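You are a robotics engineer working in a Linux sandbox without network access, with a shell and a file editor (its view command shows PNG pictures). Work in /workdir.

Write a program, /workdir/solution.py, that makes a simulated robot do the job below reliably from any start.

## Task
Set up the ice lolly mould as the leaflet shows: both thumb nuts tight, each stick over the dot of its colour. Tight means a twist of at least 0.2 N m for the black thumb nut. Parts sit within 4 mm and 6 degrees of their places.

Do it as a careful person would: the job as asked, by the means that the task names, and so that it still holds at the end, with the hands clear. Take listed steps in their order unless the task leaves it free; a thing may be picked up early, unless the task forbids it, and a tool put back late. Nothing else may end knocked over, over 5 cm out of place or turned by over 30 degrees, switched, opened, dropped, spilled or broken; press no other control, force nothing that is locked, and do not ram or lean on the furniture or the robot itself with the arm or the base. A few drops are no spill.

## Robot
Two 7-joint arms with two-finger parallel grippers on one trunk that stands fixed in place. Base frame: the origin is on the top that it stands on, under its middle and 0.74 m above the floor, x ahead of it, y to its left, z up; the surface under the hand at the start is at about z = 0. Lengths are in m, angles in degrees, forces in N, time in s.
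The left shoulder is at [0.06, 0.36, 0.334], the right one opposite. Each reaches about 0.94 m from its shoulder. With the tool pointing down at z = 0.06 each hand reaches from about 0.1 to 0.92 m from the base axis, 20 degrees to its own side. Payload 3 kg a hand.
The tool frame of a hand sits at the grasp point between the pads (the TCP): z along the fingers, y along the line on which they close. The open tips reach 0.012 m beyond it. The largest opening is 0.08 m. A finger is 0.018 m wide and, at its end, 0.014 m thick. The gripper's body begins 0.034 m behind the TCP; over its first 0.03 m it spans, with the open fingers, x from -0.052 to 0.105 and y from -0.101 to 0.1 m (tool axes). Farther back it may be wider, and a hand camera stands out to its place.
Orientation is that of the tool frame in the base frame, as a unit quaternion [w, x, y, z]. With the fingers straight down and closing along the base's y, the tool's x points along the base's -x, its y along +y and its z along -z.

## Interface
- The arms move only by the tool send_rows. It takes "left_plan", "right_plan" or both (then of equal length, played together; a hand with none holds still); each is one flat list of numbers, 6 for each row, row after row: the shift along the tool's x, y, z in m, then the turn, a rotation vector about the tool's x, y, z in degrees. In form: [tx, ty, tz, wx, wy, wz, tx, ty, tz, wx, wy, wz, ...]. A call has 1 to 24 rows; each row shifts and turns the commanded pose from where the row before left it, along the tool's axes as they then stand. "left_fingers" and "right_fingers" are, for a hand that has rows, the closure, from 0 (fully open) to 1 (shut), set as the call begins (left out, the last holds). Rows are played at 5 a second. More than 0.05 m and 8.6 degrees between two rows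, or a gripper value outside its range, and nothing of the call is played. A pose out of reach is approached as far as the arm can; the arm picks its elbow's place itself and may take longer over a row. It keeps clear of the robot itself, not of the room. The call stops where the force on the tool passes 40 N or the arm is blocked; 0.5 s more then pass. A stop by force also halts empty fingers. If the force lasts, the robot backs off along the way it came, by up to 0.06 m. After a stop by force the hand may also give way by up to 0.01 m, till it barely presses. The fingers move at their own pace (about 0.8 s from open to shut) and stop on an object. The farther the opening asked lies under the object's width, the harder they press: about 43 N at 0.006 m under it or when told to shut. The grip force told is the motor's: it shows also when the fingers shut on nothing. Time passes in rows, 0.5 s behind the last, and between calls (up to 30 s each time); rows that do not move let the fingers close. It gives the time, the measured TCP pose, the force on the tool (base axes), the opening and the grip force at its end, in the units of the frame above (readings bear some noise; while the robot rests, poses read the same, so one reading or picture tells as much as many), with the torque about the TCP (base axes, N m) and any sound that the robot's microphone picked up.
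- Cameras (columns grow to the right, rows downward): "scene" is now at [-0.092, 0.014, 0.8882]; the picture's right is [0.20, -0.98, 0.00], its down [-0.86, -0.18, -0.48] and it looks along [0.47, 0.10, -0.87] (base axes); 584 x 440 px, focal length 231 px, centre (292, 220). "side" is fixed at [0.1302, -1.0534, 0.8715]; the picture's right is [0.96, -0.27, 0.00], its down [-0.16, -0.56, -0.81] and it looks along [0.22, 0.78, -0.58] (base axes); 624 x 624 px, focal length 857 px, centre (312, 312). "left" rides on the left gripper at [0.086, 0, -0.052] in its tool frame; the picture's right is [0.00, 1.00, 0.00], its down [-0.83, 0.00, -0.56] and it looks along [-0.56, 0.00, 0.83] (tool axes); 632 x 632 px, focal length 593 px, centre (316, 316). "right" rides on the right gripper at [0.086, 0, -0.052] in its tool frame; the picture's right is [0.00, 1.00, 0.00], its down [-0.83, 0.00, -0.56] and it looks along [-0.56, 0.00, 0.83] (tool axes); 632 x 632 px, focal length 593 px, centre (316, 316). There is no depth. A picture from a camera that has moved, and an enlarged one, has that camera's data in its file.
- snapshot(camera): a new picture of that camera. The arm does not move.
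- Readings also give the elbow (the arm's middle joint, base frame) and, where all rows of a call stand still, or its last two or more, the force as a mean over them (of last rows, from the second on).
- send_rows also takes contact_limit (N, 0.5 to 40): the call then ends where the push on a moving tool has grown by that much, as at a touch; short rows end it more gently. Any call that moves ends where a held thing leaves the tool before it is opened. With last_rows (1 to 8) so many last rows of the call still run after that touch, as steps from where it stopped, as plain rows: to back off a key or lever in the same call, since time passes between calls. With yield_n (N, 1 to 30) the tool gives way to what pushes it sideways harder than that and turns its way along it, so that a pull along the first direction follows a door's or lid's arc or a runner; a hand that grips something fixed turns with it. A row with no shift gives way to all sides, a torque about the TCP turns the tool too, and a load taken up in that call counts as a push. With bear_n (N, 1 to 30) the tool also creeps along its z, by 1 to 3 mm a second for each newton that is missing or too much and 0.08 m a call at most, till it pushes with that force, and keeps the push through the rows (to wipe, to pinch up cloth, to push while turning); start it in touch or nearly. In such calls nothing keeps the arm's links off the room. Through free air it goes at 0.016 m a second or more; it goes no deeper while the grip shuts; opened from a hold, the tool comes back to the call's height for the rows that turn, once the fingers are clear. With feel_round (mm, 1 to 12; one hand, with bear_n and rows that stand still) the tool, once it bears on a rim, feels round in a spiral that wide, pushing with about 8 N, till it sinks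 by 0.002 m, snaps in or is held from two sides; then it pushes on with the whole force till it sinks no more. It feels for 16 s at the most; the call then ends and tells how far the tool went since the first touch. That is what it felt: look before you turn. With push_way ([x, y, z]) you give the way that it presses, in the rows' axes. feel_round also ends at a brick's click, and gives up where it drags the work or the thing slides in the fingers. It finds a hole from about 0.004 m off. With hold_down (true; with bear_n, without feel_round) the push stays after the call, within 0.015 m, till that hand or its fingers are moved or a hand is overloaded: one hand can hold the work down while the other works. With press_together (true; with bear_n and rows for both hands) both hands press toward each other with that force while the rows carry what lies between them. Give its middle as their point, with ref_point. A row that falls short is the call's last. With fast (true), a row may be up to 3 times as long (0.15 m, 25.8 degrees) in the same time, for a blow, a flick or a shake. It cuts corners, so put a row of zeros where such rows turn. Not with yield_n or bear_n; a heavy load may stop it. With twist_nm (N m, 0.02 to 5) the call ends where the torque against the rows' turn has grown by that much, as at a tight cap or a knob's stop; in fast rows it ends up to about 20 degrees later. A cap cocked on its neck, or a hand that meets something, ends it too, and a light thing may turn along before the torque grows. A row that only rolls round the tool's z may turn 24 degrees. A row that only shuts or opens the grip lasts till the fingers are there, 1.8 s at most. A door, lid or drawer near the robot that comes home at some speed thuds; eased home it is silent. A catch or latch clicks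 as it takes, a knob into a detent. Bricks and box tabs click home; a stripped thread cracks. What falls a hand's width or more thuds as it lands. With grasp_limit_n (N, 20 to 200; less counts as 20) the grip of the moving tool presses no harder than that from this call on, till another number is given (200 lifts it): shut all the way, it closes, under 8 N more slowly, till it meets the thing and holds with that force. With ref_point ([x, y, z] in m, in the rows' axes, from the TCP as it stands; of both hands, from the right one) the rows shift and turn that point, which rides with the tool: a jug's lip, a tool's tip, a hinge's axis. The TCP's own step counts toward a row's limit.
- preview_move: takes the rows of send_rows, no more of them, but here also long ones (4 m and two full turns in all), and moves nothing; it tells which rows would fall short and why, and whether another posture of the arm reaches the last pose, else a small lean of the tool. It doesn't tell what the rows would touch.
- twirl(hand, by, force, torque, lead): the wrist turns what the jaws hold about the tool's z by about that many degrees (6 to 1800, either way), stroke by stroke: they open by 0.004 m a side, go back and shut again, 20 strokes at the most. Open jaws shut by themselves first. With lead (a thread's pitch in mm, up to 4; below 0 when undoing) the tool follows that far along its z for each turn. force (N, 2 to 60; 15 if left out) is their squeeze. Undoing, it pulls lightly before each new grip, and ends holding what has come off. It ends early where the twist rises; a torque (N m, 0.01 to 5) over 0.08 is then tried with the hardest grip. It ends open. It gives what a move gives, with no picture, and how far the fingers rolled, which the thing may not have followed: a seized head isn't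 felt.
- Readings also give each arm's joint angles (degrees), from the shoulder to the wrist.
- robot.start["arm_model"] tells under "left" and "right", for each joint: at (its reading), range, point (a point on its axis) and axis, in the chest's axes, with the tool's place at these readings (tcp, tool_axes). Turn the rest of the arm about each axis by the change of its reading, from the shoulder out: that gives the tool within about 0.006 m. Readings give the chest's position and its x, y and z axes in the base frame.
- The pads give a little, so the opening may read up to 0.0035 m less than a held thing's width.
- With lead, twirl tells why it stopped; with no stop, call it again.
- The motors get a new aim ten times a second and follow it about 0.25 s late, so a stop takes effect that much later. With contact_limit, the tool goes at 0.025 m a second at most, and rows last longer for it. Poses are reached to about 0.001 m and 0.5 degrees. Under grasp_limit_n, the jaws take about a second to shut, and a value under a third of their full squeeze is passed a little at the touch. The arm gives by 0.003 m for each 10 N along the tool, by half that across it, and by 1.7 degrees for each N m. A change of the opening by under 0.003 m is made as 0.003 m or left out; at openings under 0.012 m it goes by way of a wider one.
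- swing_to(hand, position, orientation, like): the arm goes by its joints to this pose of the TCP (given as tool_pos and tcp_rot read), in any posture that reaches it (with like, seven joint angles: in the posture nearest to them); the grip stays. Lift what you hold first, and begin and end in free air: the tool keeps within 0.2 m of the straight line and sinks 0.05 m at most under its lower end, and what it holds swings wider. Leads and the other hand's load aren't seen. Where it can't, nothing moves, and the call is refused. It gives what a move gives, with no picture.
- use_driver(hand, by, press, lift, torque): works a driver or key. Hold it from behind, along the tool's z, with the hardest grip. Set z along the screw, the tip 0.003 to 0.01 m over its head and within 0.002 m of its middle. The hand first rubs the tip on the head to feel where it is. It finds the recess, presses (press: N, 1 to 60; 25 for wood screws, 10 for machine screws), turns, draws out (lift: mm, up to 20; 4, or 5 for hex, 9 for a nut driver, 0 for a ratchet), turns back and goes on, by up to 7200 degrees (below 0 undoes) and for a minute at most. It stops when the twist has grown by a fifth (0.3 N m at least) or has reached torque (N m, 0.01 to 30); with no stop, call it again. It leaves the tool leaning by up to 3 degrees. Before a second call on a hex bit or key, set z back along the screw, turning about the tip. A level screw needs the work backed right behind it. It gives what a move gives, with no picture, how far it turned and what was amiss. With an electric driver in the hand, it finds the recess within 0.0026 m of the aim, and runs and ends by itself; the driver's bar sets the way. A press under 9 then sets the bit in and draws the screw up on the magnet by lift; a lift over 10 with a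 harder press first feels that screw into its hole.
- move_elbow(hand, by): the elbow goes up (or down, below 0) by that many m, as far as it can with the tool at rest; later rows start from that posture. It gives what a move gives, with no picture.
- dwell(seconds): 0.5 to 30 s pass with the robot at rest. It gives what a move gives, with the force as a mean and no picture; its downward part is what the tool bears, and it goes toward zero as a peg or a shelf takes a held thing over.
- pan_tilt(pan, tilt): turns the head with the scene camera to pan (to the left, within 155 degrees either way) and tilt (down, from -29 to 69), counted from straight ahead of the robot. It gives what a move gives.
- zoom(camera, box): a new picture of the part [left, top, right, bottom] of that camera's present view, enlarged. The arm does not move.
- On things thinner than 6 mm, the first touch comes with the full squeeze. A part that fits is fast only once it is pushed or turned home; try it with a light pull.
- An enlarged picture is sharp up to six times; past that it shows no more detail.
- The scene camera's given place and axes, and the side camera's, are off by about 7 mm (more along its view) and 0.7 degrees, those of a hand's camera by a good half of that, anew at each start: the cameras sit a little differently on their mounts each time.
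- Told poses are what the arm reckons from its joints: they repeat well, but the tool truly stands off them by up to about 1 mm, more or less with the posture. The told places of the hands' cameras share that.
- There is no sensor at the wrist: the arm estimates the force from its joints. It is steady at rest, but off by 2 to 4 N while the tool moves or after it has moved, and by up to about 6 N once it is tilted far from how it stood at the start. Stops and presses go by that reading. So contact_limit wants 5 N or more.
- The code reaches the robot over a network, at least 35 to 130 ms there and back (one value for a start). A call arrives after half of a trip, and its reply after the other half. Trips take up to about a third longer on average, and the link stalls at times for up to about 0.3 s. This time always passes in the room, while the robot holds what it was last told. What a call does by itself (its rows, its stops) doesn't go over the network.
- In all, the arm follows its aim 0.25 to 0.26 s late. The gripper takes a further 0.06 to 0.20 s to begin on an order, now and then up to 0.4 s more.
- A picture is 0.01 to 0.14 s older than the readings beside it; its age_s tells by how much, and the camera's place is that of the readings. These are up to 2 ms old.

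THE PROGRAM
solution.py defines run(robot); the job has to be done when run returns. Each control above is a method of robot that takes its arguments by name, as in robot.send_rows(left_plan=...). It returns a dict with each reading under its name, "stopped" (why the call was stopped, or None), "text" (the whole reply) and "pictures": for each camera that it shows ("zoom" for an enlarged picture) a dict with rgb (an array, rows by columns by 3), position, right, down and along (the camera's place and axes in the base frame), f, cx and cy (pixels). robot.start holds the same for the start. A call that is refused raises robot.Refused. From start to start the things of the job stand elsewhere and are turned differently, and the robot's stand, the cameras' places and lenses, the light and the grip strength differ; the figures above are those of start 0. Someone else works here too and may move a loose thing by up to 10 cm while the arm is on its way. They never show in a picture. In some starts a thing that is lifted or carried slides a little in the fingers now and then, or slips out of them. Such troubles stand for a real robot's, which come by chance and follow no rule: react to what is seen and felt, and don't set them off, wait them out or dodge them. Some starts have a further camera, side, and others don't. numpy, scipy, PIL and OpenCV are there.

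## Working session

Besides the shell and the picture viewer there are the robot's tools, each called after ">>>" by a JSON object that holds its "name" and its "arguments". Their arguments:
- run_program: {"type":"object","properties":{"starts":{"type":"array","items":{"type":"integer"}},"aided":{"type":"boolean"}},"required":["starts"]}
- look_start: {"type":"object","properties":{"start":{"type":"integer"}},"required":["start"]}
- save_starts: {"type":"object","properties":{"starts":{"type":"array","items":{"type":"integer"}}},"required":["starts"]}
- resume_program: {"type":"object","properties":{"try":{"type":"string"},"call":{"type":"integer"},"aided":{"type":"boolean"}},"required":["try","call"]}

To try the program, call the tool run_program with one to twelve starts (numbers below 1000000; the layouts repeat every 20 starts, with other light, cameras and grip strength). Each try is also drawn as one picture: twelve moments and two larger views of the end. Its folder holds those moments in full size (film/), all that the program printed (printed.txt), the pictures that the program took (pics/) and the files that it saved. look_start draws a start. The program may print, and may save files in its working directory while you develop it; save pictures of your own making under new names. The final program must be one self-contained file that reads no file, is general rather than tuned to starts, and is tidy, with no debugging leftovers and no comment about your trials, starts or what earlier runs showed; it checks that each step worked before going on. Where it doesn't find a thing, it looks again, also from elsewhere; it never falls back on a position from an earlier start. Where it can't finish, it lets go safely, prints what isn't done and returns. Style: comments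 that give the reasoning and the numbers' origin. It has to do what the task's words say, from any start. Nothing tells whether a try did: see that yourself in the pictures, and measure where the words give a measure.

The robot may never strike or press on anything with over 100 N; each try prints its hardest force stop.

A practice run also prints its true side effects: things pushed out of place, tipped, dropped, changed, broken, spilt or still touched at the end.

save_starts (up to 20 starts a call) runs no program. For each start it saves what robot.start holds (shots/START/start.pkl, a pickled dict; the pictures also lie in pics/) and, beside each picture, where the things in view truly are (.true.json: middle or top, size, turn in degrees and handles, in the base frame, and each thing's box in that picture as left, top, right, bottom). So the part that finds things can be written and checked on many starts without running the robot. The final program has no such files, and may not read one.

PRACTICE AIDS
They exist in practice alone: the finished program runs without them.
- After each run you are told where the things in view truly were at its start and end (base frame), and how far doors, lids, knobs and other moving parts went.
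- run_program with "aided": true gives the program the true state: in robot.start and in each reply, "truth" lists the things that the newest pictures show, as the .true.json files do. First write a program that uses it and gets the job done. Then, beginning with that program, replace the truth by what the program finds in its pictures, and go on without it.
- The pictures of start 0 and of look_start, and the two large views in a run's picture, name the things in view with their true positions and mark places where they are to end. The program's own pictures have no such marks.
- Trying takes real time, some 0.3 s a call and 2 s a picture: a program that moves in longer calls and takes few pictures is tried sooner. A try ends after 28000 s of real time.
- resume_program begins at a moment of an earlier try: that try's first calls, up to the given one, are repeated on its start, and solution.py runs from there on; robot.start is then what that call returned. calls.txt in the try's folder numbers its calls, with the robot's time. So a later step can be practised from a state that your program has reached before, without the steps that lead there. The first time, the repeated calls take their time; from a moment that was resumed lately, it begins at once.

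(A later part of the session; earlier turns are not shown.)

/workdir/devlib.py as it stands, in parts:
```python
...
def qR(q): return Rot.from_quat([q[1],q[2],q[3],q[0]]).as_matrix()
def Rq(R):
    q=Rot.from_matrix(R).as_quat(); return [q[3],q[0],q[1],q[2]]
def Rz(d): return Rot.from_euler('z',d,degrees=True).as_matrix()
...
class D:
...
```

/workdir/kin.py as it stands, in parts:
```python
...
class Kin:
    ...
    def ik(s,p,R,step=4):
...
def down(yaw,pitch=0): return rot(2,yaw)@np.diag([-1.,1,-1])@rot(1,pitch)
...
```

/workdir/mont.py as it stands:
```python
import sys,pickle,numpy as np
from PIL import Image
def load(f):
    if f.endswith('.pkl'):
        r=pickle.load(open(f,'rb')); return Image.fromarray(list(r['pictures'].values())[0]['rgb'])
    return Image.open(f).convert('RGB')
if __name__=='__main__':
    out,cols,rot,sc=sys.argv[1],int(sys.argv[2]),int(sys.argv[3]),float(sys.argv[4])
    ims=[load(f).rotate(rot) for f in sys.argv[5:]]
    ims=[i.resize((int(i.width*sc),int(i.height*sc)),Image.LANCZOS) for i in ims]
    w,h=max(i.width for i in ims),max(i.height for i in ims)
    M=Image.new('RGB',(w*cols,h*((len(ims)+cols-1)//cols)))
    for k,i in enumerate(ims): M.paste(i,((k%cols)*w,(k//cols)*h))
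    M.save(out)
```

>>> {"name": "run_program", "arguments": {"starts": [7], "aided": true}}

```text
start 7: the program ran to its end; ended at 69 s after 66 calls; force stops 0; side effects: none; picture: runs/005_start7/film.png
truly, at the start (base frame, m): lolly mould frame middle [0.297, 0.0, 0.056], turned -93.0 degrees; lolly mould cup middle [0.15, 0.147, 0.041], turned -176.0 degrees; lolly stick middle [0.37, -0.268, 0.055], turned -89.0 degrees; lolly mould cup middle [0.16, 0.046, 0.041], turned -25.0 degrees; lolly stick middle [0.449, -0.207, 0.055], turned -89.0 degrees; lolly mould cup middle [0.472, 0.004, 0.041], turned -3.0 degrees; lolly stick middle [0.371, -0.328, 0.055], turned -89.0 degrees; lolly mould cup middle [0.468, 0.522, 0.041], turned 36.0 degrees; lolly stick middle [0.45, -0.267, 0.055], turned -89.0 degrees; lolly mould cup middle [0.509, 0.289, 0.041], turned -169.0 degrees; lolly stick middle [0.451, -0.327, 0.055], turned -89.0 degrees; lolly mould cup middle [0.441, -0.072, 0.041], turned 7.0 degrees; lolly stick middle [0.369, -0.208, 0.055], turned -89.0 degrees; stick guide bar middle [0.352, -0.391, 0.034], turned 1.0 degrees; black thumb nut middle [0.265, -0.222, 0.028], turned -89.0 degrees; black thumb nut middle [0.266, -0.302, 0.028], turned -89.0 degrees
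truly, at the end (base frame, m): lolly mould frame middle [0.297, 0.0, 0.056], turned -93.0 degrees; lolly mould cup middle [0.15, 0.147, 0.041], turned -176.0 degrees; lolly stick middle [0.37, -0.268, 0.055], turned -89.0 degrees; lolly mould cup middle [0.16, 0.046, 0.041], turned -25.0 degrees; lolly stick middle [0.449, -0.207, 0.055], turned -89.0 degrees; lolly mould cup middle [0.472, 0.004, 0.041], turned -3.0 degrees; lolly stick middle [0.371, -0.328, 0.055], turned -89.0 degrees; lolly mould cup middle [0.468, 0.522, 0.041], turned 36.0 degrees; lolly stick middle [0.45, -0.267, 0.055], turned -89.0 degrees; lolly mould cup middle [0.509, 0.289, 0.041], turned -169.0 degrees; lolly stick middle [0.451, -0.327, 0.055], turned -89.0 degrees; lolly mould cup middle [0.441, -0.072, 0.041], turned 7.0 degrees; lolly stick middle [0.369, -0.208, 0.055], turned -89.0 degrees; stick guide bar middle [0.352, -0.391, 0.034], turned 1.0 degrees; black thumb nut middle [0.265, -0.222, 0.028], turned -89.0 degrees; black thumb nut middle [0.266, -0.302, 0.028], turned -89.0 degrees
```

```bash
cd /workdir; cat runs/005_start7/log.txt
```

```text
swing 2.4 [-0.1 -0.2  0.2] [-0.25 -0.24  0.  ] fk [-0.14 -0.48  0.62] [0.2, 0.6, 0.6] None
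[ 50.13  -8.11   1.02 141.09   0.2   47.01 -42.  ] [49.0, -8.3, 2.2, 141.3, 0.4, 46.6, -42.1] 1.7458164691925049 ['time: 2.4']
zero 3.1 [ 0.3 -0.1  0.1] [-0.25 -0.07  0.25] fk [ 0.48 -0.24  0.4 ] [0.2, 0.6, 0.6] None
zero 3.9 [ 0.3 -0.1  0.1] [-0.25 -0.07  0.25] fk [ 0.48 -0.24  0.4 ] [0.2, 0.6, 0.7] None
dwell 6.5 [ 0.3 -0.1  0.1] [-0.25 -0.07  0.25] fk [ 0.48 -0.24  0.4 ] [0.2, 0.7, 0.6] None
[0.0004, 0, 0] 7.2 [-0.1 -0.1  0.1] [-0.25 -0.07  0.25] fk [ 0.08 -0.24  0.4 ] [0.2, 0.6, 0.6] None
[0.0004, 0, 0] 8.0 [ 0.2 -0.2  0.2] [-0.25 -0.07  0.25] fk [0.41 0.08 0.19] [-0.3, -0.4, 0.8] None
[0.0004, 0, 0] 8.7 [-0.2 -0.2  0.2] [-0.25 -0.07  0.25] fk [ 0.24 -0.2   0.34] [-0.3, -0.4, 0.8] None
[0.0004, 0, 0] 9.5 [-0.6 -0.2  0.2] [-0.25 -0.07  0.25] fk [-0.16 -0.2   0.34] [-0.4, -0.3, 0.8] None
[-0.0004, 0, 0] 10.3 [-0.2 -0.2  0.2] [-0.25 -0.07  0.25] fk [ 0.24 -0.2   0.34] [-0.4, -0.4, 0.8] None
[-0.0004, 0, 0] 11.0 [ 0.2 -0.2  0.2] [-0.25 -0.07  0.25] fk [ 0.64 -0.2   0.34] [-0.4, -0.4, 0.9] None
[-0.0004, 0, 0] 11.8 [-0.2 -0.3  0.1] [-0.25 -0.07  0.25] fk [ 0.08 -0.24  0.4 ] [0.4, -0.3, 0.1] None
[-0.0004, 0, 0] 12.5 [ 0.3 -0.3  0.2] [-0.25 -0.07  0.25] fk [ 0.48 -0.24  0.4 ] [0.4, -0.4, 0.1] None
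[0, 0.001, 0] 13.3 [ 0.1 -0.1  0.1] [-0.25 -0.07  0.25] fk [-0.31 -0.23 -0.28] [0.0, 1.0, 0.4] None
[0, 0.001, 0] 14.1 [-0.1 -0.2 -0.2] [-0.25 -0.07  0.25] fk [-0.05 -0.3  -0.21] [0.8, -0.2, 1.0] None
[0, -0.001, 0] 14.8 [ 0.1 -0.4  0.2] [-0.25 -0.07  0.25] fk [ 0.14 -0.79  0.46] [0.8, 1.6, 1.5] None
[0, -0.001, 0] 15.6 [ 0.1 -0.3  0.1] [-0.25 -0.07  0.25] fk [ 0.48 -0.24  0.4 ] [1.9, 1.3, 1.1] None
down 16.6 [ 0.1 -0.2 -0.2] [-0.25 -0.07  0.25] fk [ 0.34 -0.02 -0.43] [0.0, 0.7, 2.2] None
down 17.5 [ 0.3 -0.2  0.3] [-0.25 -0.07  0.25] fk [-0.18 -0.43  0.19] [-1.2, 0.6, -0.4] None
down 18.5 [ 0.2 -0.   0.1] [-0.25 -0.07  0.25] fk [0.36 0.11 0.21] [0.0, 0.5, 1.8] None
downc 20.0 [-0.1  0.4 -0.5] [-0.25 -0.07  0.25] fk [ 0.29  0.32 -0.36] [1.1, 1.8, 2.1] None
downc 21.6 [ 0.3  0.1 -0.4] [-0.25 -0.07  0.25] fk [ 0.04  0.51 -1.14] [1.1, -0.1, 1.0] None
downc 23.2 [ 0.1 -0.3  0.2] [-0.25 -0.07  0.25] fk [-0.37 -0.26  0.27] [-0.9, -0.6, 2.4] None
swing 25.4 [-0.4  0.8 -0.3] [-0.05 -0.01  0.23] fk [-0.66  0.79 -0.5 ] [2.1, -2.0, 0.1] None
[  6.19 -18.21  -0.4  148.82   9.13  67.78  21.  ] [6.3, -18.3, -0.7, 149.0, 9.2, 67.7, 21.1] 1.865095615386963 ['time: 25.4']
zero 26.1 [-0.2  0.3 -0.4] [ 0.02 -0.   -0.01] fk [-0.2   0.41 -0.5 ] [2.1, -2.1, 0.2] None
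zero 26.9 [-0.2  0.3 -0.4] [ 0.02 -0.   -0.01] fk [-0.2   0.41 -0.5 ] [2.1, -2.0, 0.2] None
dwell 29.4 [-0.2  0.3 -0.4] [ 0.02 -0.   -0.01] fk [-0.2   0.41 -0.5 ] [2.1, -2.1, 0.2] None
[0.0004, 0, 0] 30.2 [-0.6  0.3 -0.4] [ 0.02 -0.   -0.01] fk [-0.6   0.41 -0.5 ] [2.1, -2.0, 0.3] None
[0.0004, 0, 0] 31.0 [ 0.2  0.4 -0.5] [ 0.02 -0.   -0.01] fk [ 0.13  0.31 -0.43] [0.0, -1.7, -0.1] None
[0.0004, 0, 0] 31.7 [-0.3  0.4 -0.4] [ 0.02 -0.   -0.01] fk [-0.12  0.29  0.17] [0.0, -1.6, -0.1] None
[0.0004, 0, 0] 32.5 [ 0.3  0.4 -0.3] [ 0.02 -0.   -0.01] fk [-0.1   0.53 -0.43] [0.1, -1.5, 0.4] None
[-0.0004, 0, 0] 33.2 [ 0.6  0.4 -0.4] [ 0.02 -0.   -0.01] fk [ 0.3   0.53 -0.43] [0.1, -1.4, 0.5] None
[-0.0004, 0, 0] 34.0 [-0.   0.4 -0.5] [ 0.02 -0.   -0.01] fk [-0.43  0.36 -0.46] [0.3, 0.2, 0.6] None
[-0.0004, 0, 0] 34.8 [ 0.5  0.4 -0.5] [ 0.02 -0.   -0.01] fk [ 0.53  0.31 -0.43] [0.3, 0.3, 0.6] None
[-0.0004, 0, 0] 35.5 [-0.3  0.3 -0.4] [ 0.02 -0.   -0.01] fk [-0.2   0.41 -0.5 ] [1.0, 0.2, 0.4] None
[0, 0.001, 0] 36.3 [-0.2 -0.7 -0.5] [ 0.02 -0.   -0.01] fk [-0.2  -0.59 -0.5 ] [1.0, 0.2, 0.4] None
[0, 0.001, 0] 37.0 [-0.5 -0.5 -0.6] [ 0.02 -0.   -0.01] fk [-0.66 -0.67 -0.57] [0.3, 0.3, 0.1] None
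[0, -0.001, 0] 37.8 [-0.4  0.5 -0.6] [ 0.02 -0.   -0.01] fk [-0.66  0.33 -0.57] [0.2, 0.3, 0.1] None
[0, -0.001, 0] 38.6 [-0.3 -0.2  0. ] [ 0.02 -0.   -0.01] fk [-0.15 -0.12  0.09] [-0.6, -0.2, -0.2] None
down 39.5 [-0.1 -0.1 -0.2] [ 0.02 -0.   -0.01] fk [ 0.38 -0.54  0.25] [-0.8, -0.6, 1.4] None
down 40.5 [-0.1  0.   0.2] [ 0.02 -0.   -0.01] fk [-0.23  0.03  0.37] [1.8, 0.9, -0.4] None
down 41.5 [-0.2 -0.3  0. ] [ 0.02 -0.   -0.01] fk [-0.07 -0.12  0.06] [0.3, 0.1, 0.6] None
downc 43.0 [ 0.2 -0.1 -0.1] [ 0.02 -0.   -0.01] fk [-0.07 -0.31 -0.21] [0.9, -0.2, 1.0] None
downc 44.6 [ 0.2  0.2 -0.1] [ 0.02 -0.   -0.01] fk [0.35 0.17 0.2 ] [0.4, 0.3, 0.0] None
downc 46.1 [ 0.1  0.1 -0.6] [ 0.02 -0.   -0.01] fk [-0.11 -0.   -0.51] [0.2, 1.1, 1.5] None
swing 48.6 [ 0.  -0.4 -0.1] [ 0.22 -0.08 -0.24] fk [-0.23  0.08 -0.62] [0.8, 1.5, 1.0] None
[ 63.24   8.02   1.59 121.13  -0.29  50.86  25.  ] [57.9, 8.2, 7.1, 121.0, -1.4, 51.1, 25.6] 2.241338014602661 ['time: 48.6']
zero 49.4 [ 0.1 -0.4 -0.1] [ 0.11 -0.04 -0.13] fk [-0.4   0.   -0.62] [1.4, 1.7, 1.3] None
zero 50.1 [ 0.1 -0.4 -0.1] [ 0.11 -0.04 -0.13] fk [-0.4   0.   -0.62] [1.4, 1.7, 1.3] None
dwell 52.7 [ 0.1 -0.4 -0.1] [ 0.11 -0.04 -0.13] fk [-0.4   0.   -0.62] [1.5, 1.8, 1.4] None
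[0.0004, 0, 0] 53.5 [-0.3 -0.4 -0.1] [ 0.11 -0.04 -0.13] fk [-0.8   0.   -0.62] [1.4, 1.7, 1.4] None
[0.0004, 0, 0] 54.2 [0.2 0.2 0.1] [ 0.11 -0.04 -0.13] fk [-0.01 -0.17  0.13] [0.8, 2.5, -0.4] None
[0.0004, 0, 0] 55.0 [-0.3  0.1  0.1] [ 0.11 -0.04 -0.13] fk [-0.24 -0.1   0.13] [0.8, 2.6, -0.4] None
[0.0004, 0, 0] 55.7 [0.4 0.1 0. ] [ 0.11 -0.04 -0.13] fk [ 0.31 -0.23 -0.09] [1.0, 1.6, -1.2] None
[-0.0004, 0, 0] 56.5 [-0.5 -0.1  0. ] [ 0.11 -0.04 -0.13] fk [-0.24 -0.1   0.13] [1.1, 2.5, 0.2] None
[-0.0004, 0, 0] 57.2 [ 0.  -0.1  0.1] [ 0.11 -0.04 -0.13] fk [1.05 0.33 0.13] [1.2, 2.6, 0.2] None
[-0.0004, 0, 0] 58.0 [ 0.4 -0.1  0. ] [ 0.11 -0.04 -0.13] fk [1.45 0.33 0.13] [1.1, 2.5, 0.2] None
[-0.0004, 0, 0] 58.8 [-0.2 -0.1 -0.1] [ 0.11 -0.04 -0.13] fk [-0.23  0.08 -0.62] [0.3, 2.6, 0.1] None
[0, 0.001, 0] 59.5 [-0.3 -0.2 -0.3] [ 0.11 -0.04 -0.13] fk [-0.69 -0.37 -0.04] [0.1, 2.0, 0.3] None
[0, 0.001, 0] 60.3 [-0.3 -0.4 -0.5] [ 0.11 -0.04 -0.13] fk [-0.32  0.14 -0.59] [-0.3, -0.1, 1.6] None
[0, -0.001, 0] 61.0 [-0.2 -0.1  0. ] [ 0.11 -0.04 -0.13] fk [-0.39 -0.97  0.72] [-0.2, -0.2, 1.0] None
[0, -0.001, 0] 61.8 [-0.3 -0.1 -0.1] [ 0.11 -0.04 -0.13] fk [-0.23  0.08 -0.62] [-1.2, 0.8, 0.6] None
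down 62.8 [-0.2 -0.4  0.2] [ 0.15  0.07 -0.13] fk [-0.02 -0.65  0.53] [-0.4, 1.7, 1.4] None
down 63.7 [-0.4  0.1  0. ] [ 0.11 -0.04 -0.13] fk [-0.54  0.38 -0.41] [-0.6, 0.9, 1.4] None
down 64.7 [-0.5  0.2  0.2] [ 0.11 -0.04 -0.13] fk [-0.51  0.2  -0.19] [0.5, -1.1, 0.2] None
downc 66.2 [-0.5 -0.1  0.1] [ 0.11 -0.04 -0.13] fk [-0.1  -0.18  0.14] [1.0, 0.6, 2.2] None
downc 67.8 [-0.4  0.1  0. ] [ 0.15  0.07 -0.13] fk [-0.42  0.2  -0.59] [1.0, 0.8, 1.2] None
downc 69.4 [-0.1  0.   0.2] [ 0.11 -0.04 -0.13] fk [-0.39 -0.1   0.4 ] [-0.5, 0.6, 2.4] None
```

```bash
cd /workdir
python3 - <<'E'
import pickle,numpy as np,cv2
np.set_printoptions(precision=3,suppress=True,linewidth=150)
def ray(p,u,v): return p['position'],p['along']+p['right']*(u-p['cx'])/p['f']+p['down']*(v-p['cy'])/p['f']
p=pickle.load(open('shots/1/start.pkl','rb'))['pictures']['side']
for u,v in [(1053,432),(1244,160),(1010,402),(1118,485),(1042,470)]:
    o,d=ray(p,u-624,v); print(o-d*o[1]/d[1])
# leaflet plane views
ims=[]
for s in range(20):
    p=pickle.load(open(f'shots/{s}/start.pkl','rb'))['pictures']['scene']
    x,y=np.meshgrid(np.arange(1.1,-0.15,-0.005),np.arange(1,-1,-0.005),indexing='ij')
    P=np.stack([x,y,0*x],-1)-p['position']; z=P@p['along']
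    im=cv2.remap(p['rgb'],(P@p['right']/z*p['f']+p['cx']).astype('f4'),(P@p['down']/z*p['f']+p['cy']).astype('f4'),cv2.INTER_LINEAR)
    im[int((1.1-0.533)/0.005),::4]=[255,0,0]
    ims.append(im)
cv2.imwrite('v/a.png',np.vstack([np.hstack(ims[i*4:i*4+4]) for i in range(5)])[...,::-1])
E
```

```text
[-0.004  0.     0.11 ]
[-0.109  0.     0.601]
[0.071 0.    0.104]
[-0.11  -0.     0.103]
[-0.001  0.     0.004]
```

View /workdir/v/a.png

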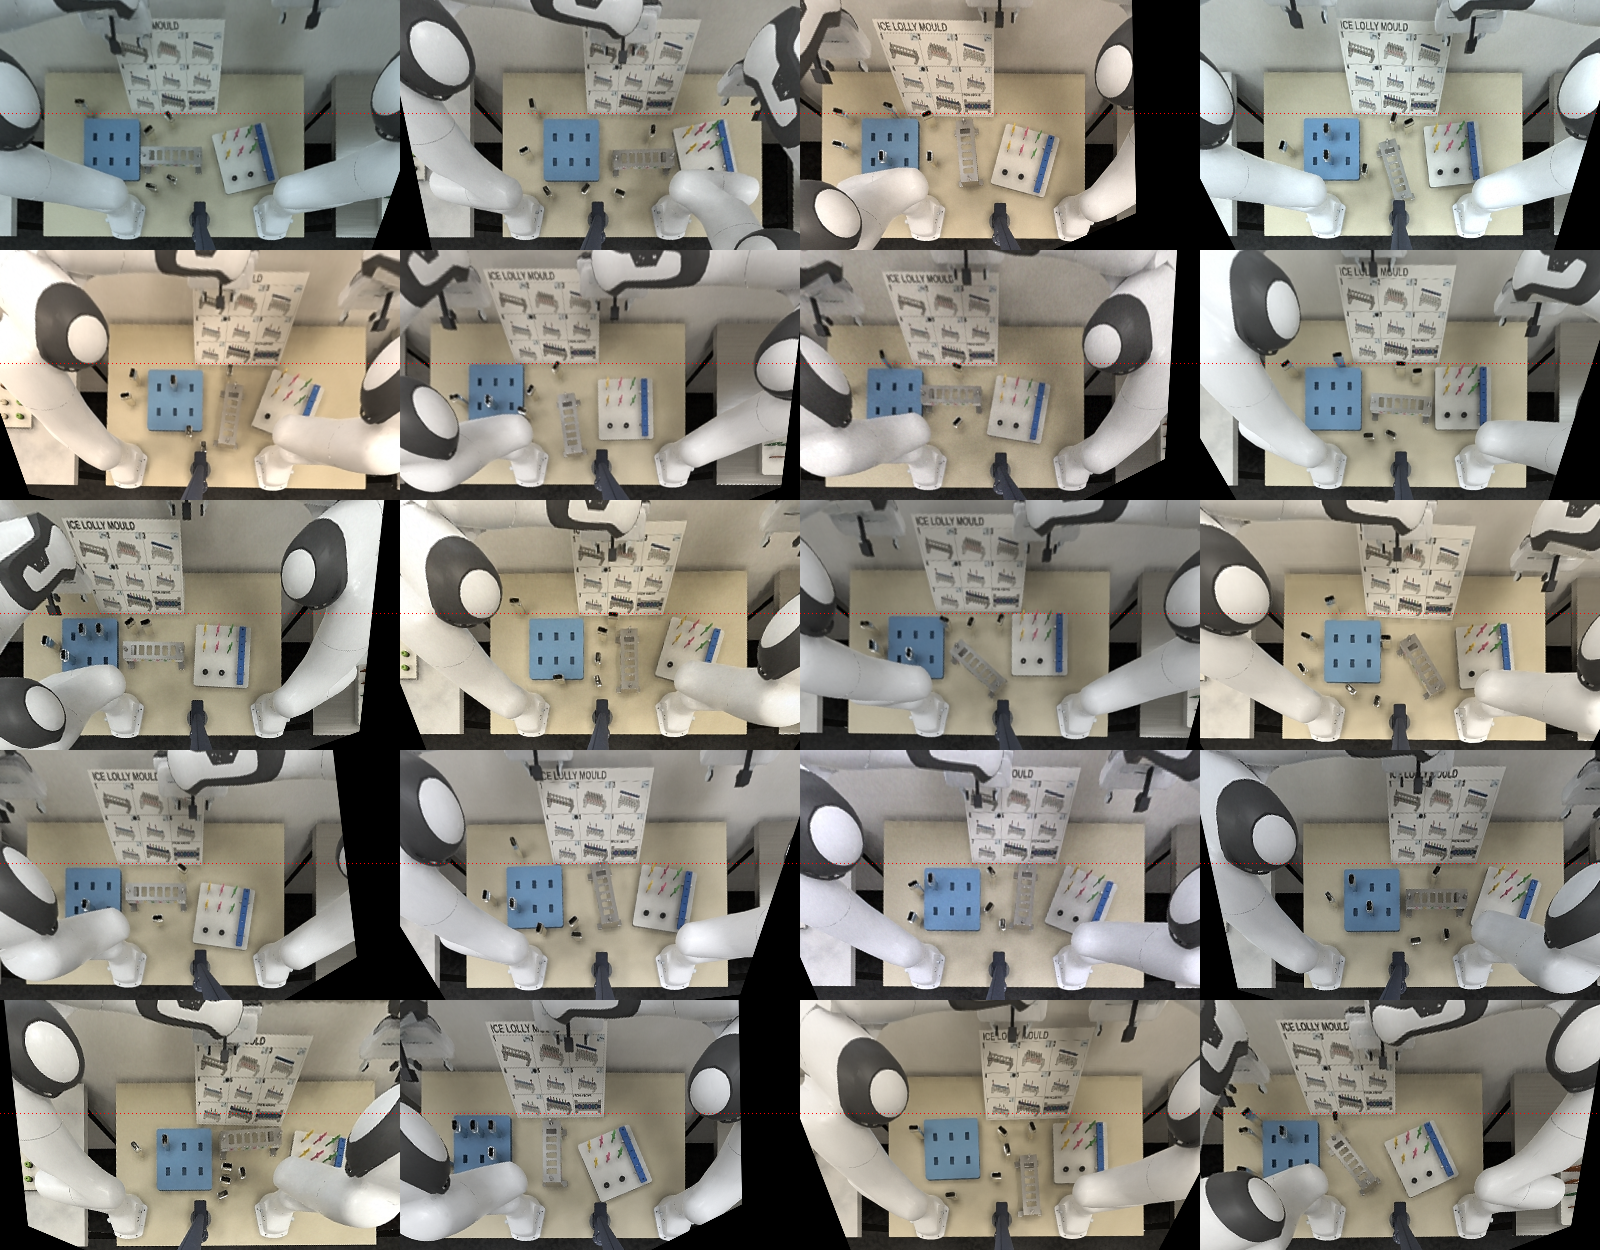

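```bash
cd /workdir
cat > solution.py <<'E'
import os,sys,time
sys.path.insert(0,'/workdir')
from devlib import *
import kin
def run(robot):
    d=D(robot); T=robot.start['truth']
    g=lambda n:[t for t in T if t['name'].endswith(n)]
    def snap(h,tag):
        r=robot.snapshot(camera=h); d.n+=1; r['read']=d.last; r['hand']=h
        pickle.dump(r,open(f'snap{d.n:03d}_{tag}.pkl','wb')); return r
    def swing(h,p,R):
        qs=kin.Kin(h).ik(np.array(p),R,1)
        qs=qs[(np.minimum(qs-kin.LO,kin.HI-qs).min(1)>8)&(abs(qs[:,2])<40)&(qs[:,5]>5)&(qs[:,3]>35)]
        if not len(qs): print('no',h,np.round(p,2)); return False
        q=qs[np.argmin(np.abs(qs[:,2])+0.3*np.abs(qs[:,4]))]
        try: d.last=robot.swing_to(hand=h,position=list(p),orientation=Rq(R),like=list(q))
        except robot.Refused as e: print('refused',e); return False
        d.last=robot.send_rows(**{h+'_plan':[0.]*6})
        return True
    def aim(h,pt,yaw,pitch,dist,tag):
        R=down(yaw,pitch); p=np.array(pt)-R@(np.array([0.0864,0,-0.052])+dist*np.array([-0.5625,0,0.8268]))
        if swing(h,p,R): snap(h,tag)
    park=lambda h,s: swing(h,[0.29,0.75*s,0.42],down(60*s))
    park('right',-1); park('left',1); snap('scene','scene')
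    F=np.array(g('frame')[0]['centre']); F[2]=0.074
    for h,s in (('left',1),('right',-1)):
        for y,yaw in ((0.62,0),(0.37,0),(0.12,0)): aim(h,[0.35,y*s,0],yaw,34.2,0.62,'survey')
        for yaw in (-180,-135,-90,-45,0,45):
            aim(h,F,yaw*s,0,0.3,'frame')
        for yaw,dy in ((-90,0.07),(-90,-0.07),(0,0.07),(0,-0.07),(-170,0.07),(-170,-0.07)):
            aim(h,F+[0,dy,0],yaw*s,0,0.19,'framec')
        if h=='left':
            for yaw in (-90,-30,-150): aim(h,[0.265,-0.222,0.03],yaw,0,0.23,'nut')
            for yaw in (36,-9,-54,-120): aim(h,[0.468,0.522,0.06],yaw,0,0.17,'cup')
        else:
            for yaw in (0,45,90,135,180,-45,-90): aim(h,[0.41,-0.3,0.06],yaw,0,0.22,'stick')
            for yaw in (0,90,180): aim(h,[0.40,-0.39,0.04],yaw,15,0.25,'bar')
            for yaw in (0,90): aim(h,[0.35,-0.3,0.04],yaw,25,0.4,'tray')
        swing(h,[0.45,0.4*s,0.35],down(0)); park(h,s)
E
```

```text
(no output)
```

>>> {"name": "run_program", "arguments": {"starts": [7], "aided": true}}

```text
start 7: the program ran to its end; ended at 165 s after 145 calls; force stops 2, the hardest at 40 N; side effects: none; picture: runs/006_start7/film.png
truly, at the start (base frame, m): lolly mould frame middle [0.297, 0.0, 0.056], turned -93.0 degrees; lolly mould cup middle [0.15, 0.147, 0.041], turned -176.0 degrees; lolly stick middle [0.37, -0.268, 0.055], turned -89.0 degrees; lolly mould cup middle [0.16, 0.046, 0.041], turned -25.0 degrees; lolly stick middle [0.449, -0.207, 0.055], turned -89.0 degrees; lolly mould cup middle [0.472, 0.004, 0.041], turned -3.0 degrees; lolly stick middle [0.371, -0.328, 0.055], turned -89.0 degrees; lolly mould cup middle [0.468, 0.522, 0.041], turned 36.0 degrees; lolly stick middle [0.45, -0.267, 0.055],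 turned -89.0 degrees; lolly mould cup middle [0.509, 0.289, 0.041], turned -169.0 degrees; lolly stick middle [0.451, -0.327, 0.055], turned -89.0 degrees; lolly mould cup middle [0.441, -0.072, 0.041], turned 7.0 degrees; lolly stick middle [0.369, -0.208, 0.055], turned -89.0 degrees; stick guide bar middle [0.352, -0.391, 0.034], turned 1.0 degrees; black thumb nut middle [0.265, -0.222, 0.028], turned -89.0 degrees; black thumb nut middle [0.266, -0.302, 0.028], turned -89.0 degrees
truly, at the end (base frame, m): lolly mould frame middle [0.297, 0.0, 0.056], turned -93.0 degrees; lolly mould cup middle [0.15, 0.147, 0.041], turned -176.0 degrees; lolly stick middle [0.37, -0.268, 0.055], turned -89.0 degrees; lolly mould cup middle [0.16, 0.046, 0.041], turned -25.0 degrees; lolly stick middle [0.449, -0.207, 0.055], turned -89.0 degrees; lolly mould cup middle [0.472, 0.004, 0.041], turned -3.0 degrees; lolly stick middle [0.371, -0.328, 0.055], turned -89.0 degrees; lolly mould cup middle [0.468, 0.522, 0.041], turned 36.0 degrees; lolly stick middle [0.45, -0.267, 0.055], turned -89.0 degrees; lolly mould cup middle [0.509, 0.289, 0.041], turned -169.0 degrees; lolly stick middle [0.451, -0.327, 0.055], turned -89.0 degrees; lolly mould cup middle [0.441, -0.072, 0.041], turned 7.0 degrees; lolly stick middle [0.369, -0.208, 0.055], turned -89.0 degrees; stick guide bar middle [0.352, -0.391, 0.034], turned 1.0 degrees; black thumb nut middle [0.265, -0.222, 0.028], turned -89.0 degrees; black thumb nut middle [0.266, -0.302, 0.028], turned -89.0 degrees
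no left [0.46 0.52 0.15]
no left [0.46 0.52 0.15]
no right [ 0.37 -0.3   0.19]
no right [ 0.38 -0.33  0.19]
no right [ 0.41 -0.39  0.2 ]
```

```bash
cd /workdir; ls runs/006_start7/ | grep pkl | tr '\n' ' '; python3 mont.py v/a.png 3 180 0.85 runs/006_start7/*survey.pkl
```

```text
snap001_scene.pkl snap002_survey.pkl snap003_survey.pkl snap004_survey.pkl snap005_frame.pkl snap006_frame.pkl snap007_frame.pkl snap008_frame.pkl snap009_frame.pkl snap010_frame.pkl snap011_framec.pkl snap012_framec.pkl snap013_framec.pkl snap014_framec.pkl snap015_framec.pkl snap016_framec.pkl snap017_nut.pkl snap018_nut.pkl snap019_nut.pkl snap020_cup.pkl snap021_cup.pkl snap022_survey.pkl snap023_survey.pkl snap024_survey.pkl snap025_frame.pkl snap026_frame.pkl snap027_frame.pkl snap028_frame.pkl snap029_frame.pkl snap030_frame.pkl snap031_framec.pkl snap032_framec.pkl snap033_framec.pkl snap034_framec.pkl snap035_framec.pkl snap036_framec.pkl snap037_stick.pkl snap038_stick.pkl snap039_stick.pkl snap040_stick.pkl snap041_stick.pkl snap042_bar.pkl snap043_bar.pkl snap044_tray.pkl snap045_tray.pkl 
```

View /workdir/v/a.png

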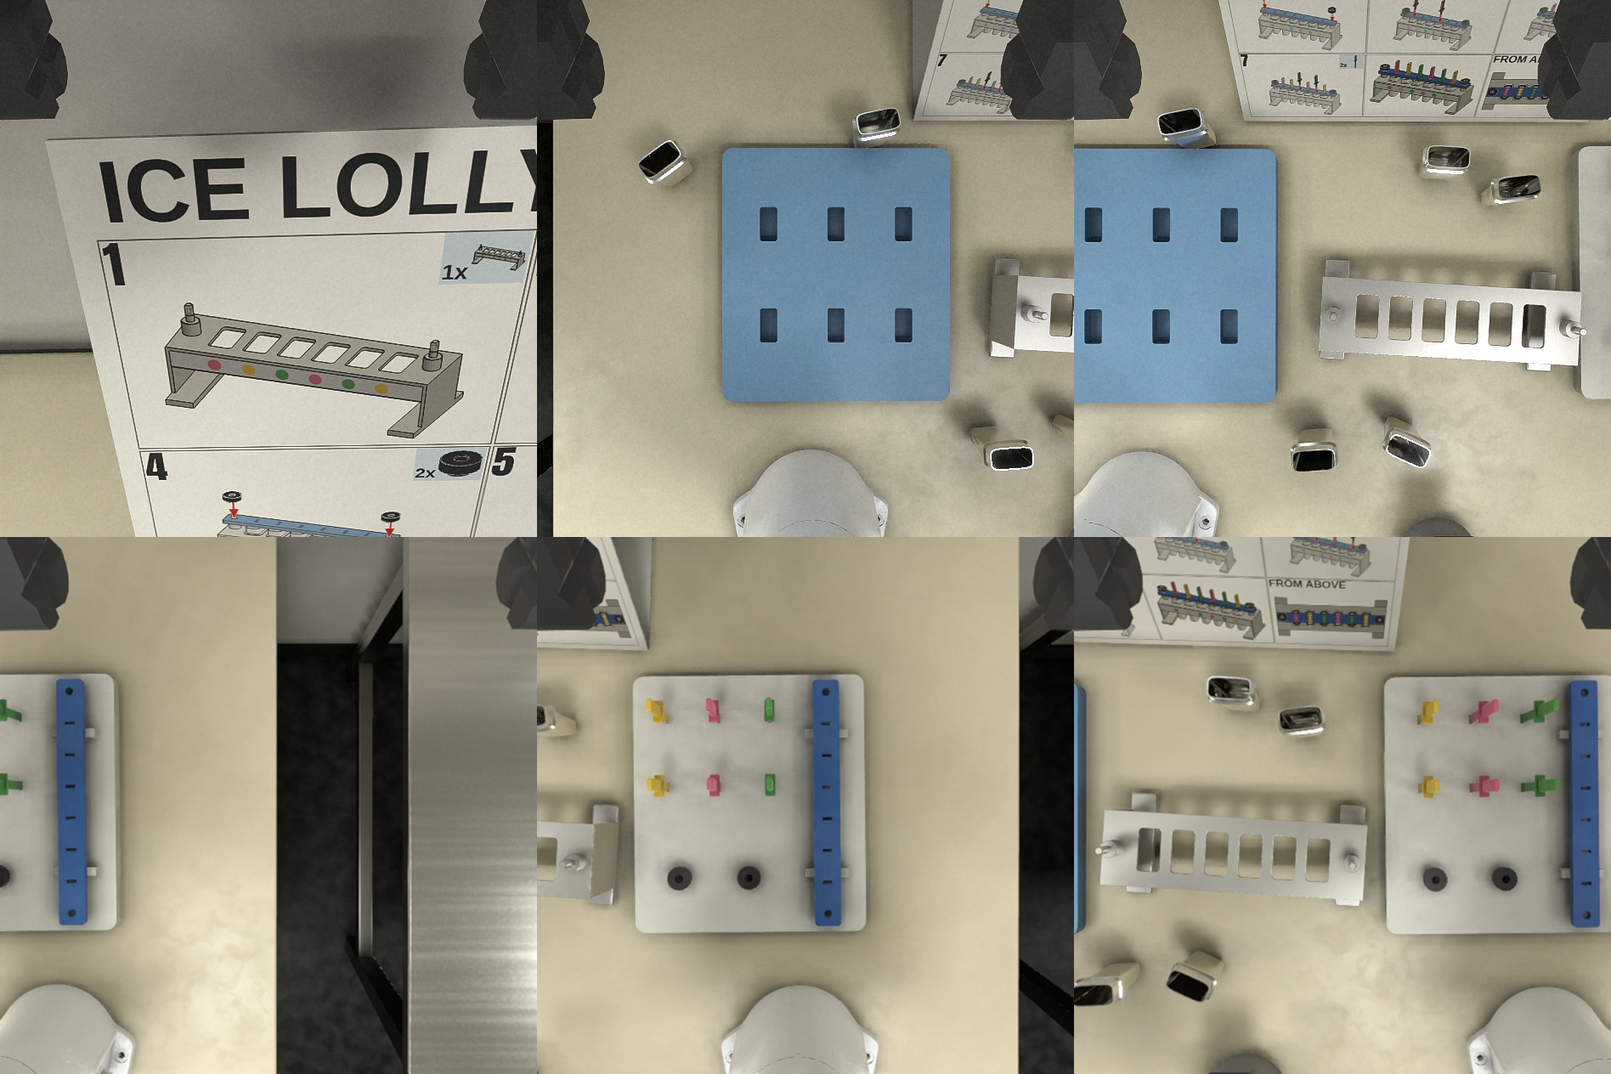

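```bash
cd /workdir; head -12 runs/006_start7/calls.txt; python3 -c "
import pickle
for f in ('snap001_scene','snap002_survey'):
    r=pickle.load(open(f'runs/006_start7/{f}.pkl','rb'))['read']; print({k:v for k,v in r.items() if k.startswith(('left','stop'))})
"; ls runs/006_start7/film; python3 mont.py v/a.png 3 0 1 runs/006_start7/snap001_scene.pkl shots/2/pics/000_side.png shots/13/pics/000_side.png
```

```text
1 2.4 s swing_to
2 3.1 s send_rows
3 4.3 s swing_to
4 5.1 s send_rows
5 5.1 s snapshot
6 6.3 s swing_to
7 7.0 s send_rows
8 7.1 s snapshot
9 9.3 s swing_to
10 10.1 s send_rows
11 10.1 s snapshot
12 11.6 s swing_to
{'stopped': None, 'left_tool_pos': [0.6577, 0.1307, 0.2948], 'left_tcp_rot': [0.003, -0.015, 1.0, 0.004], 'left_force': [-0.6, 2.6, 0.1], 'left_mean force': [-0.45, 2.5, 0.23], 'left_ft_torque': [-0.39, -0.08, -0.07], 'left_finger_gap': 0.08, 'left_finger_force': 0.1, 'left_joint angles': [23.0, 17.6, -2.1, 100.6, 0.1, 61.7, 22.7], 'left_elbow': [0.2209, 0.2949, 0.6099], "left joints allow a turn about the tool's z of": [240.0, -100.0], 'stops so far': '1, the hardest at 40 N'}
{'stopped': None, 'left_tool_pos': [0.6567, 0.1714, 0.3088], 'left_tcp_rot': [-0.006, -0.001, 1.0, 0.02], 'left_force': [2.1, -0.5, 0.5], 'left_mean force': [2.1, -0.43, 0.44], 'left_ft_torque': [0.04, 0.29, 0.13], 'left_finger_gap': 0.08, 'left_finger_force': 0.0, 'left_joint angles': [21.0, 15.3, -3.2, 101.6, -1.3, 64.6, 18.5], 'left_elbow': [0.2131, 0.3059, 0.6171], "left joints allow a turn about the tool's z of": [230.0, -100.0], 'stops so far': '2, the hardest at 40 N'}
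00_0s.png
01_5s.png
02_22s.png
03_36s.png
04_50s.png
05_71s.png
06_81s.png
07_97s.png
08_110s.png
09_124s.png
10_149s.png
11_165s.png
```

View /workdir/v/a.png

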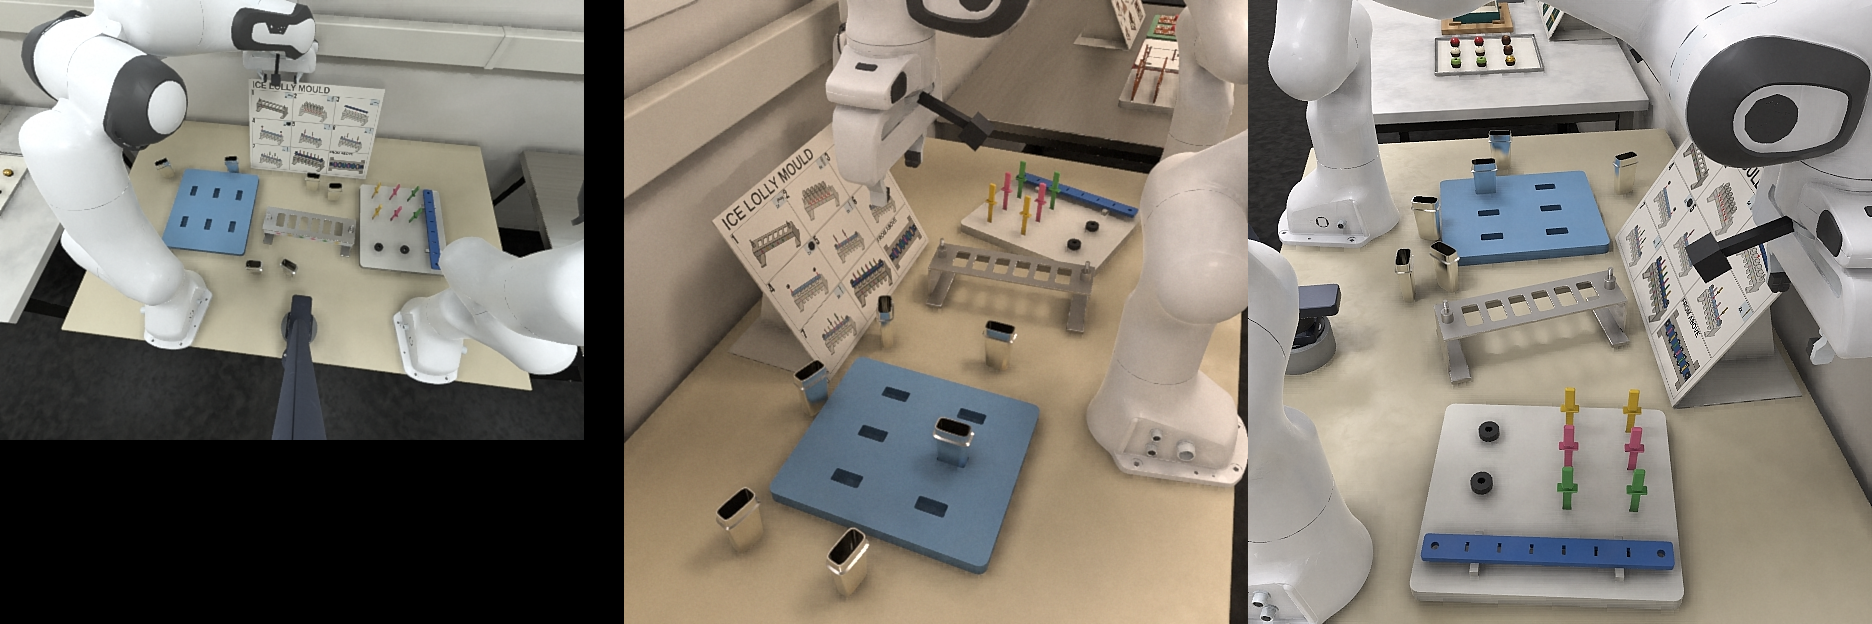

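```bash
cd /workdir
cat > meas.py <<'E'
import pickle,glob,numpy as np,cv2,sys
from devlib import *
from scipy.optimize import least_squares
np.set_printoptions(precision=2,suppress=True,linewidth=170)
a=np.radians(34.22); RM=np.array([[0,1,0],[-np.cos(a),0,-np.sin(a)],[-np.sin(a),0,np.cos(a)]]).T; PM=np.array([0.0864,0,-0.052])
class V:
    def __init__(s,f,src='tool'):
        r=pickle.load(open(f,'rb')); s.h=h=r['hand']; p=r['pictures'][h]; s.rgb=p['rgb']; s.im=cv2.GaussianBlur(p['rgb'].astype('f4'),(0,0),0.7); s.f=p['f']
        R=qR(r['read'][h+'_tcp_rot']); Rc=Rot.from_matrix(np.stack([p['right'],p['down'],p['along']],1)).as_matrix()
        if src=='mix': R=Rc@RM.T
        s.R=R@RM; s.p=r['read'][h+'_tool_pos']+R@PM
        if src=='cam': s.R=Rc; s.p=p['position']
        if src=='avg': s.R=Rot.from_matrix([Rc,s.R]).mean().as_matrix(); s.p=(s.p+p['position'])/2
    def cam(s,m): return s.R@Rot.from_rotvec(np.radians(m[3:6])).as_matrix(), s.p+s.R@m[:3]/1000
    def proj(s,P,m):
        R,p=s.cam(m); c=(P-p)@R; n=c[:,:2]/c[:,2:]; n=n*(1+m[7]/100*(n**2).sum(1,keepdims=True))
        return n*s.f*(1+m[6]/100)+315.5
    def rect(s,m,T,x0,x1,y0,y1,res):
        x,y=np.meshgrid(np.arange(x0,x1,res),np.arange(y1,y0,-res)); P=np.stack([x,y,0*x],-1).reshape(-1,3)/1000@T[0].T+T[1]
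        uv=s.proj(P,m).reshape(x.shape+(2,)).astype('f4'); return cv2.remap(s.rgb,uv[...,0],uv[...,1],cv2.INTER_CUBIC)
def rectpts(cx,hx,hy,z,nx,ny,c):
    P=[];T=[]
    for sg in (-1,1):
        for t in np.linspace(-1,1,nx): P.append([cx+t*(hx-c),sg*hy,z]);T.append([-sg,0,0])
        for t in np.linspace(-1,1,ny): P.append([cx+sg*hx,t*(hy-c),z]);T.append([0,sg,0])
    return np.array(P)/1000,np.array(T,float)
def frame(g):
    L=[rectpts(0,g[0],g[1],g[2],30,8,3)]+[rectpts((i-2.5)*g[3],g[4],g[5],g[2],3,6,5) for i in range(6)]
    return np.vstack([l[0] for l in L]),np.vstack([l[1] for l in L])
def search(v,uv,n,r):
    t=np.arange(-r-1,r+1.01,0.5); q=(uv[:,None]+n[:,None]*t[:,None]).astype('f4')
    pr=cv2.remap(v.im,q[...,0],q[...,1],cv2.INTER_LINEAR); g=np.linalg.norm(pr[:,4:]-pr[:,:-4],axis=2); t=t[2:-2]
    k=(g*np.exp(-0.5*(t/r)**2))[:,1:-1].argmax(1)+1; i=np.arange(len(k)); a,b,c=g[i,k-1],g[i,k],g[i,k+1]
    ok=(b>8)&(uv>8).all(1)&(uv<624).all(1)&~((uv[:,1]>480)&(abs(uv[:,0]-316)>180))
    return t[k]+0.25*np.clip((a-c)/(a-2*b+c-1e-6),-1,1),ok
if __name__=='__main__':
  for src,free in (('cam',0),('tool',0),('avg',0),('mix',0),('cam',1),('mix',1)):
    Vs=[V(f,src) for f in sorted(glob.glob('runs/006_start7/*frame*.pkl'))]
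    x=np.array([297,0,-93]+[140,40,74,36,12.5,23.5]+[0]*16,float); x0=x.copy()
    sig=np.array([9,9,9,.3,2,5,.05,2,2]+([5,5,5,1,1,1]+([2,5] if free else [1e-4,1e-4]))*2)
    def pts(x):
        P,T=frame(x[3:9]); R=Rz(x[2]); return P@R.T+[x[0]/1000,x[1]/1000,0],T@R.T
    mo=lambda x,v: x[9:17] if v.h=='left' else x[17:25]
    for r in (20,20,14,10,6,4,3,3):
        P,T=pts(x); obs=[]
        for v in Vs:
            uv=v.proj(P,mo(x,v)); t=v.proj(P+T*1e-4,mo(x,v))-uv; n=t[:,::-1]*[1,-1]; n/=np.linalg.norm(n,axis=1,keepdims=True)
            o,ok=search(v,uv,n,r); obs.append((ok,n[ok],(uv*n).sum(1)[ok]+o[ok]))
        def res(x,split=False):
            P,T=pts(x); L=[(v.proj(P[ok],mo(x,v))*n).sum(1)-d for v,(ok,n,d) in zip(Vs,obs)]
            return L if split else np.concatenate(L+[(x-x0)/sig]*(20 if r>10 else 1))
        x=least_squares(res,x,loss='soft_l1',f_scale=max(r/5,0.7),max_nfev=12).x
    print(src,x[:9],'\n',x[9:17],x[17:]); print(np.array([np.median(abs(l)) for l in res(x,True)]),np.mean(abs(res(x))))
    np.save(f'cal7_{src}{free}.npy',x)
E
time python3 meas.py
```

```text
cam [297.04   0.44 -93.32 139.89  39.81  54.98  36.    12.37  23.32] 
 [ 0.13 -8.91 19.1   0.02 -0.33  0.06 -0.   -0.  ] [  2.07 -11.04  26.33   0.09   0.2   -0.09   0.    -0.  ]
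[0.86 0.43 0.37 0.53 0.51 0.32 0.29 0.6  0.67 0.66 0.61 0.66 0.4  0.47 0.46 0.36 0.38 0.5  0.67 0.41 1.08 0.5  1.04 0.69] 0.6187200897272409
tool [296.68   0.09 -93.36 139.82  39.82  90.34  35.99  12.38  23.33] 
 [  0.08  10.93 -10.14  -0.03  -0.32   0.14   0.     0.  ] [ 2.19  8.72 -2.67  0.08  0.19 -0.03  0.   -0.  ]
[0.27 0.39 0.64 0.43 0.25 0.15 0.31 0.52 0.35 0.34 0.43 0.58 0.25 0.7  0.76 0.54 0.25 0.56 0.46 0.43 0.36 0.43 0.75 0.44] 0.5016010486713867
avg [296.85   0.27 -93.34 139.86  39.83  74.94  35.99  12.38  23.34] 
 [ 0.11  2.26  2.62 -0.01 -0.33  0.1   0.    0.  ] [ 2.11  0.15  9.95  0.09  0.2  -0.06 -0.   -0.  ]
[0.54 0.41 0.34 0.4  0.33 0.19 0.28 0.42 0.46 0.41 0.52 0.58 0.27 0.58 0.38 0.45 0.14 0.51 0.52 0.38 0.63 0.35 0.7  0.54] 0.5007350434844874
mix [296.77   0.06 -93.35 139.87  39.83  73.44  36.    12.38  23.32] 
 [ 0.17  1.32  3.77 -0.06 -0.33  0.07  0.    0.  ] [ 2.14 -0.68 11.25  0.11  0.22 -0.1   0.   -0.  ]
[0.36 0.37 0.35 0.35 0.25 0.2  0.37 0.47 0.32 0.37 0.36 0.48 0.25 0.25 0.46 0.35 0.29 0.41 0.5  0.42 0.37 0.46 0.58 0.47] 0.42807579286736774
cam [297.04   0.43 -93.32 139.89  39.81  54.72  36.    12.37  23.33] 
 [ 0.14 -9.06 19.65  0.02 -0.33  0.05 -0.15 -0.03] [  2.08 -11.19  26.5    0.08   0.19  -0.09   0.02  -0.06]
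[0.84 0.45 0.38 0.53 0.5  0.34 0.28 0.58 0.66 0.66 0.66 0.68 0.39 0.48 0.46 0.37 0.36 0.5  0.66 0.42 1.07 0.47 1.04 0.7 ] 0.6161652759508542
mix [296.77   0.06 -93.35 139.86  39.83  73.47  36.    12.38  23.32] 
 [ 0.16  1.35  3.41 -0.06 -0.33  0.08  0.13  0.24] [ 2.14 -0.66 11.2   0.11  0.22 -0.1   0.02 -0.01]
[0.35 0.38 0.35 0.35 0.24 0.2  0.36 0.48 0.31 0.37 0.38 0.48 0.25 0.25 0.45 0.34 0.29 0.4  0.49 0.42 0.38 0.45 0.59 0.49] 0.42917814722852415
real	0m13.183s
user	0m22.839s
sys	0m0.634s
```

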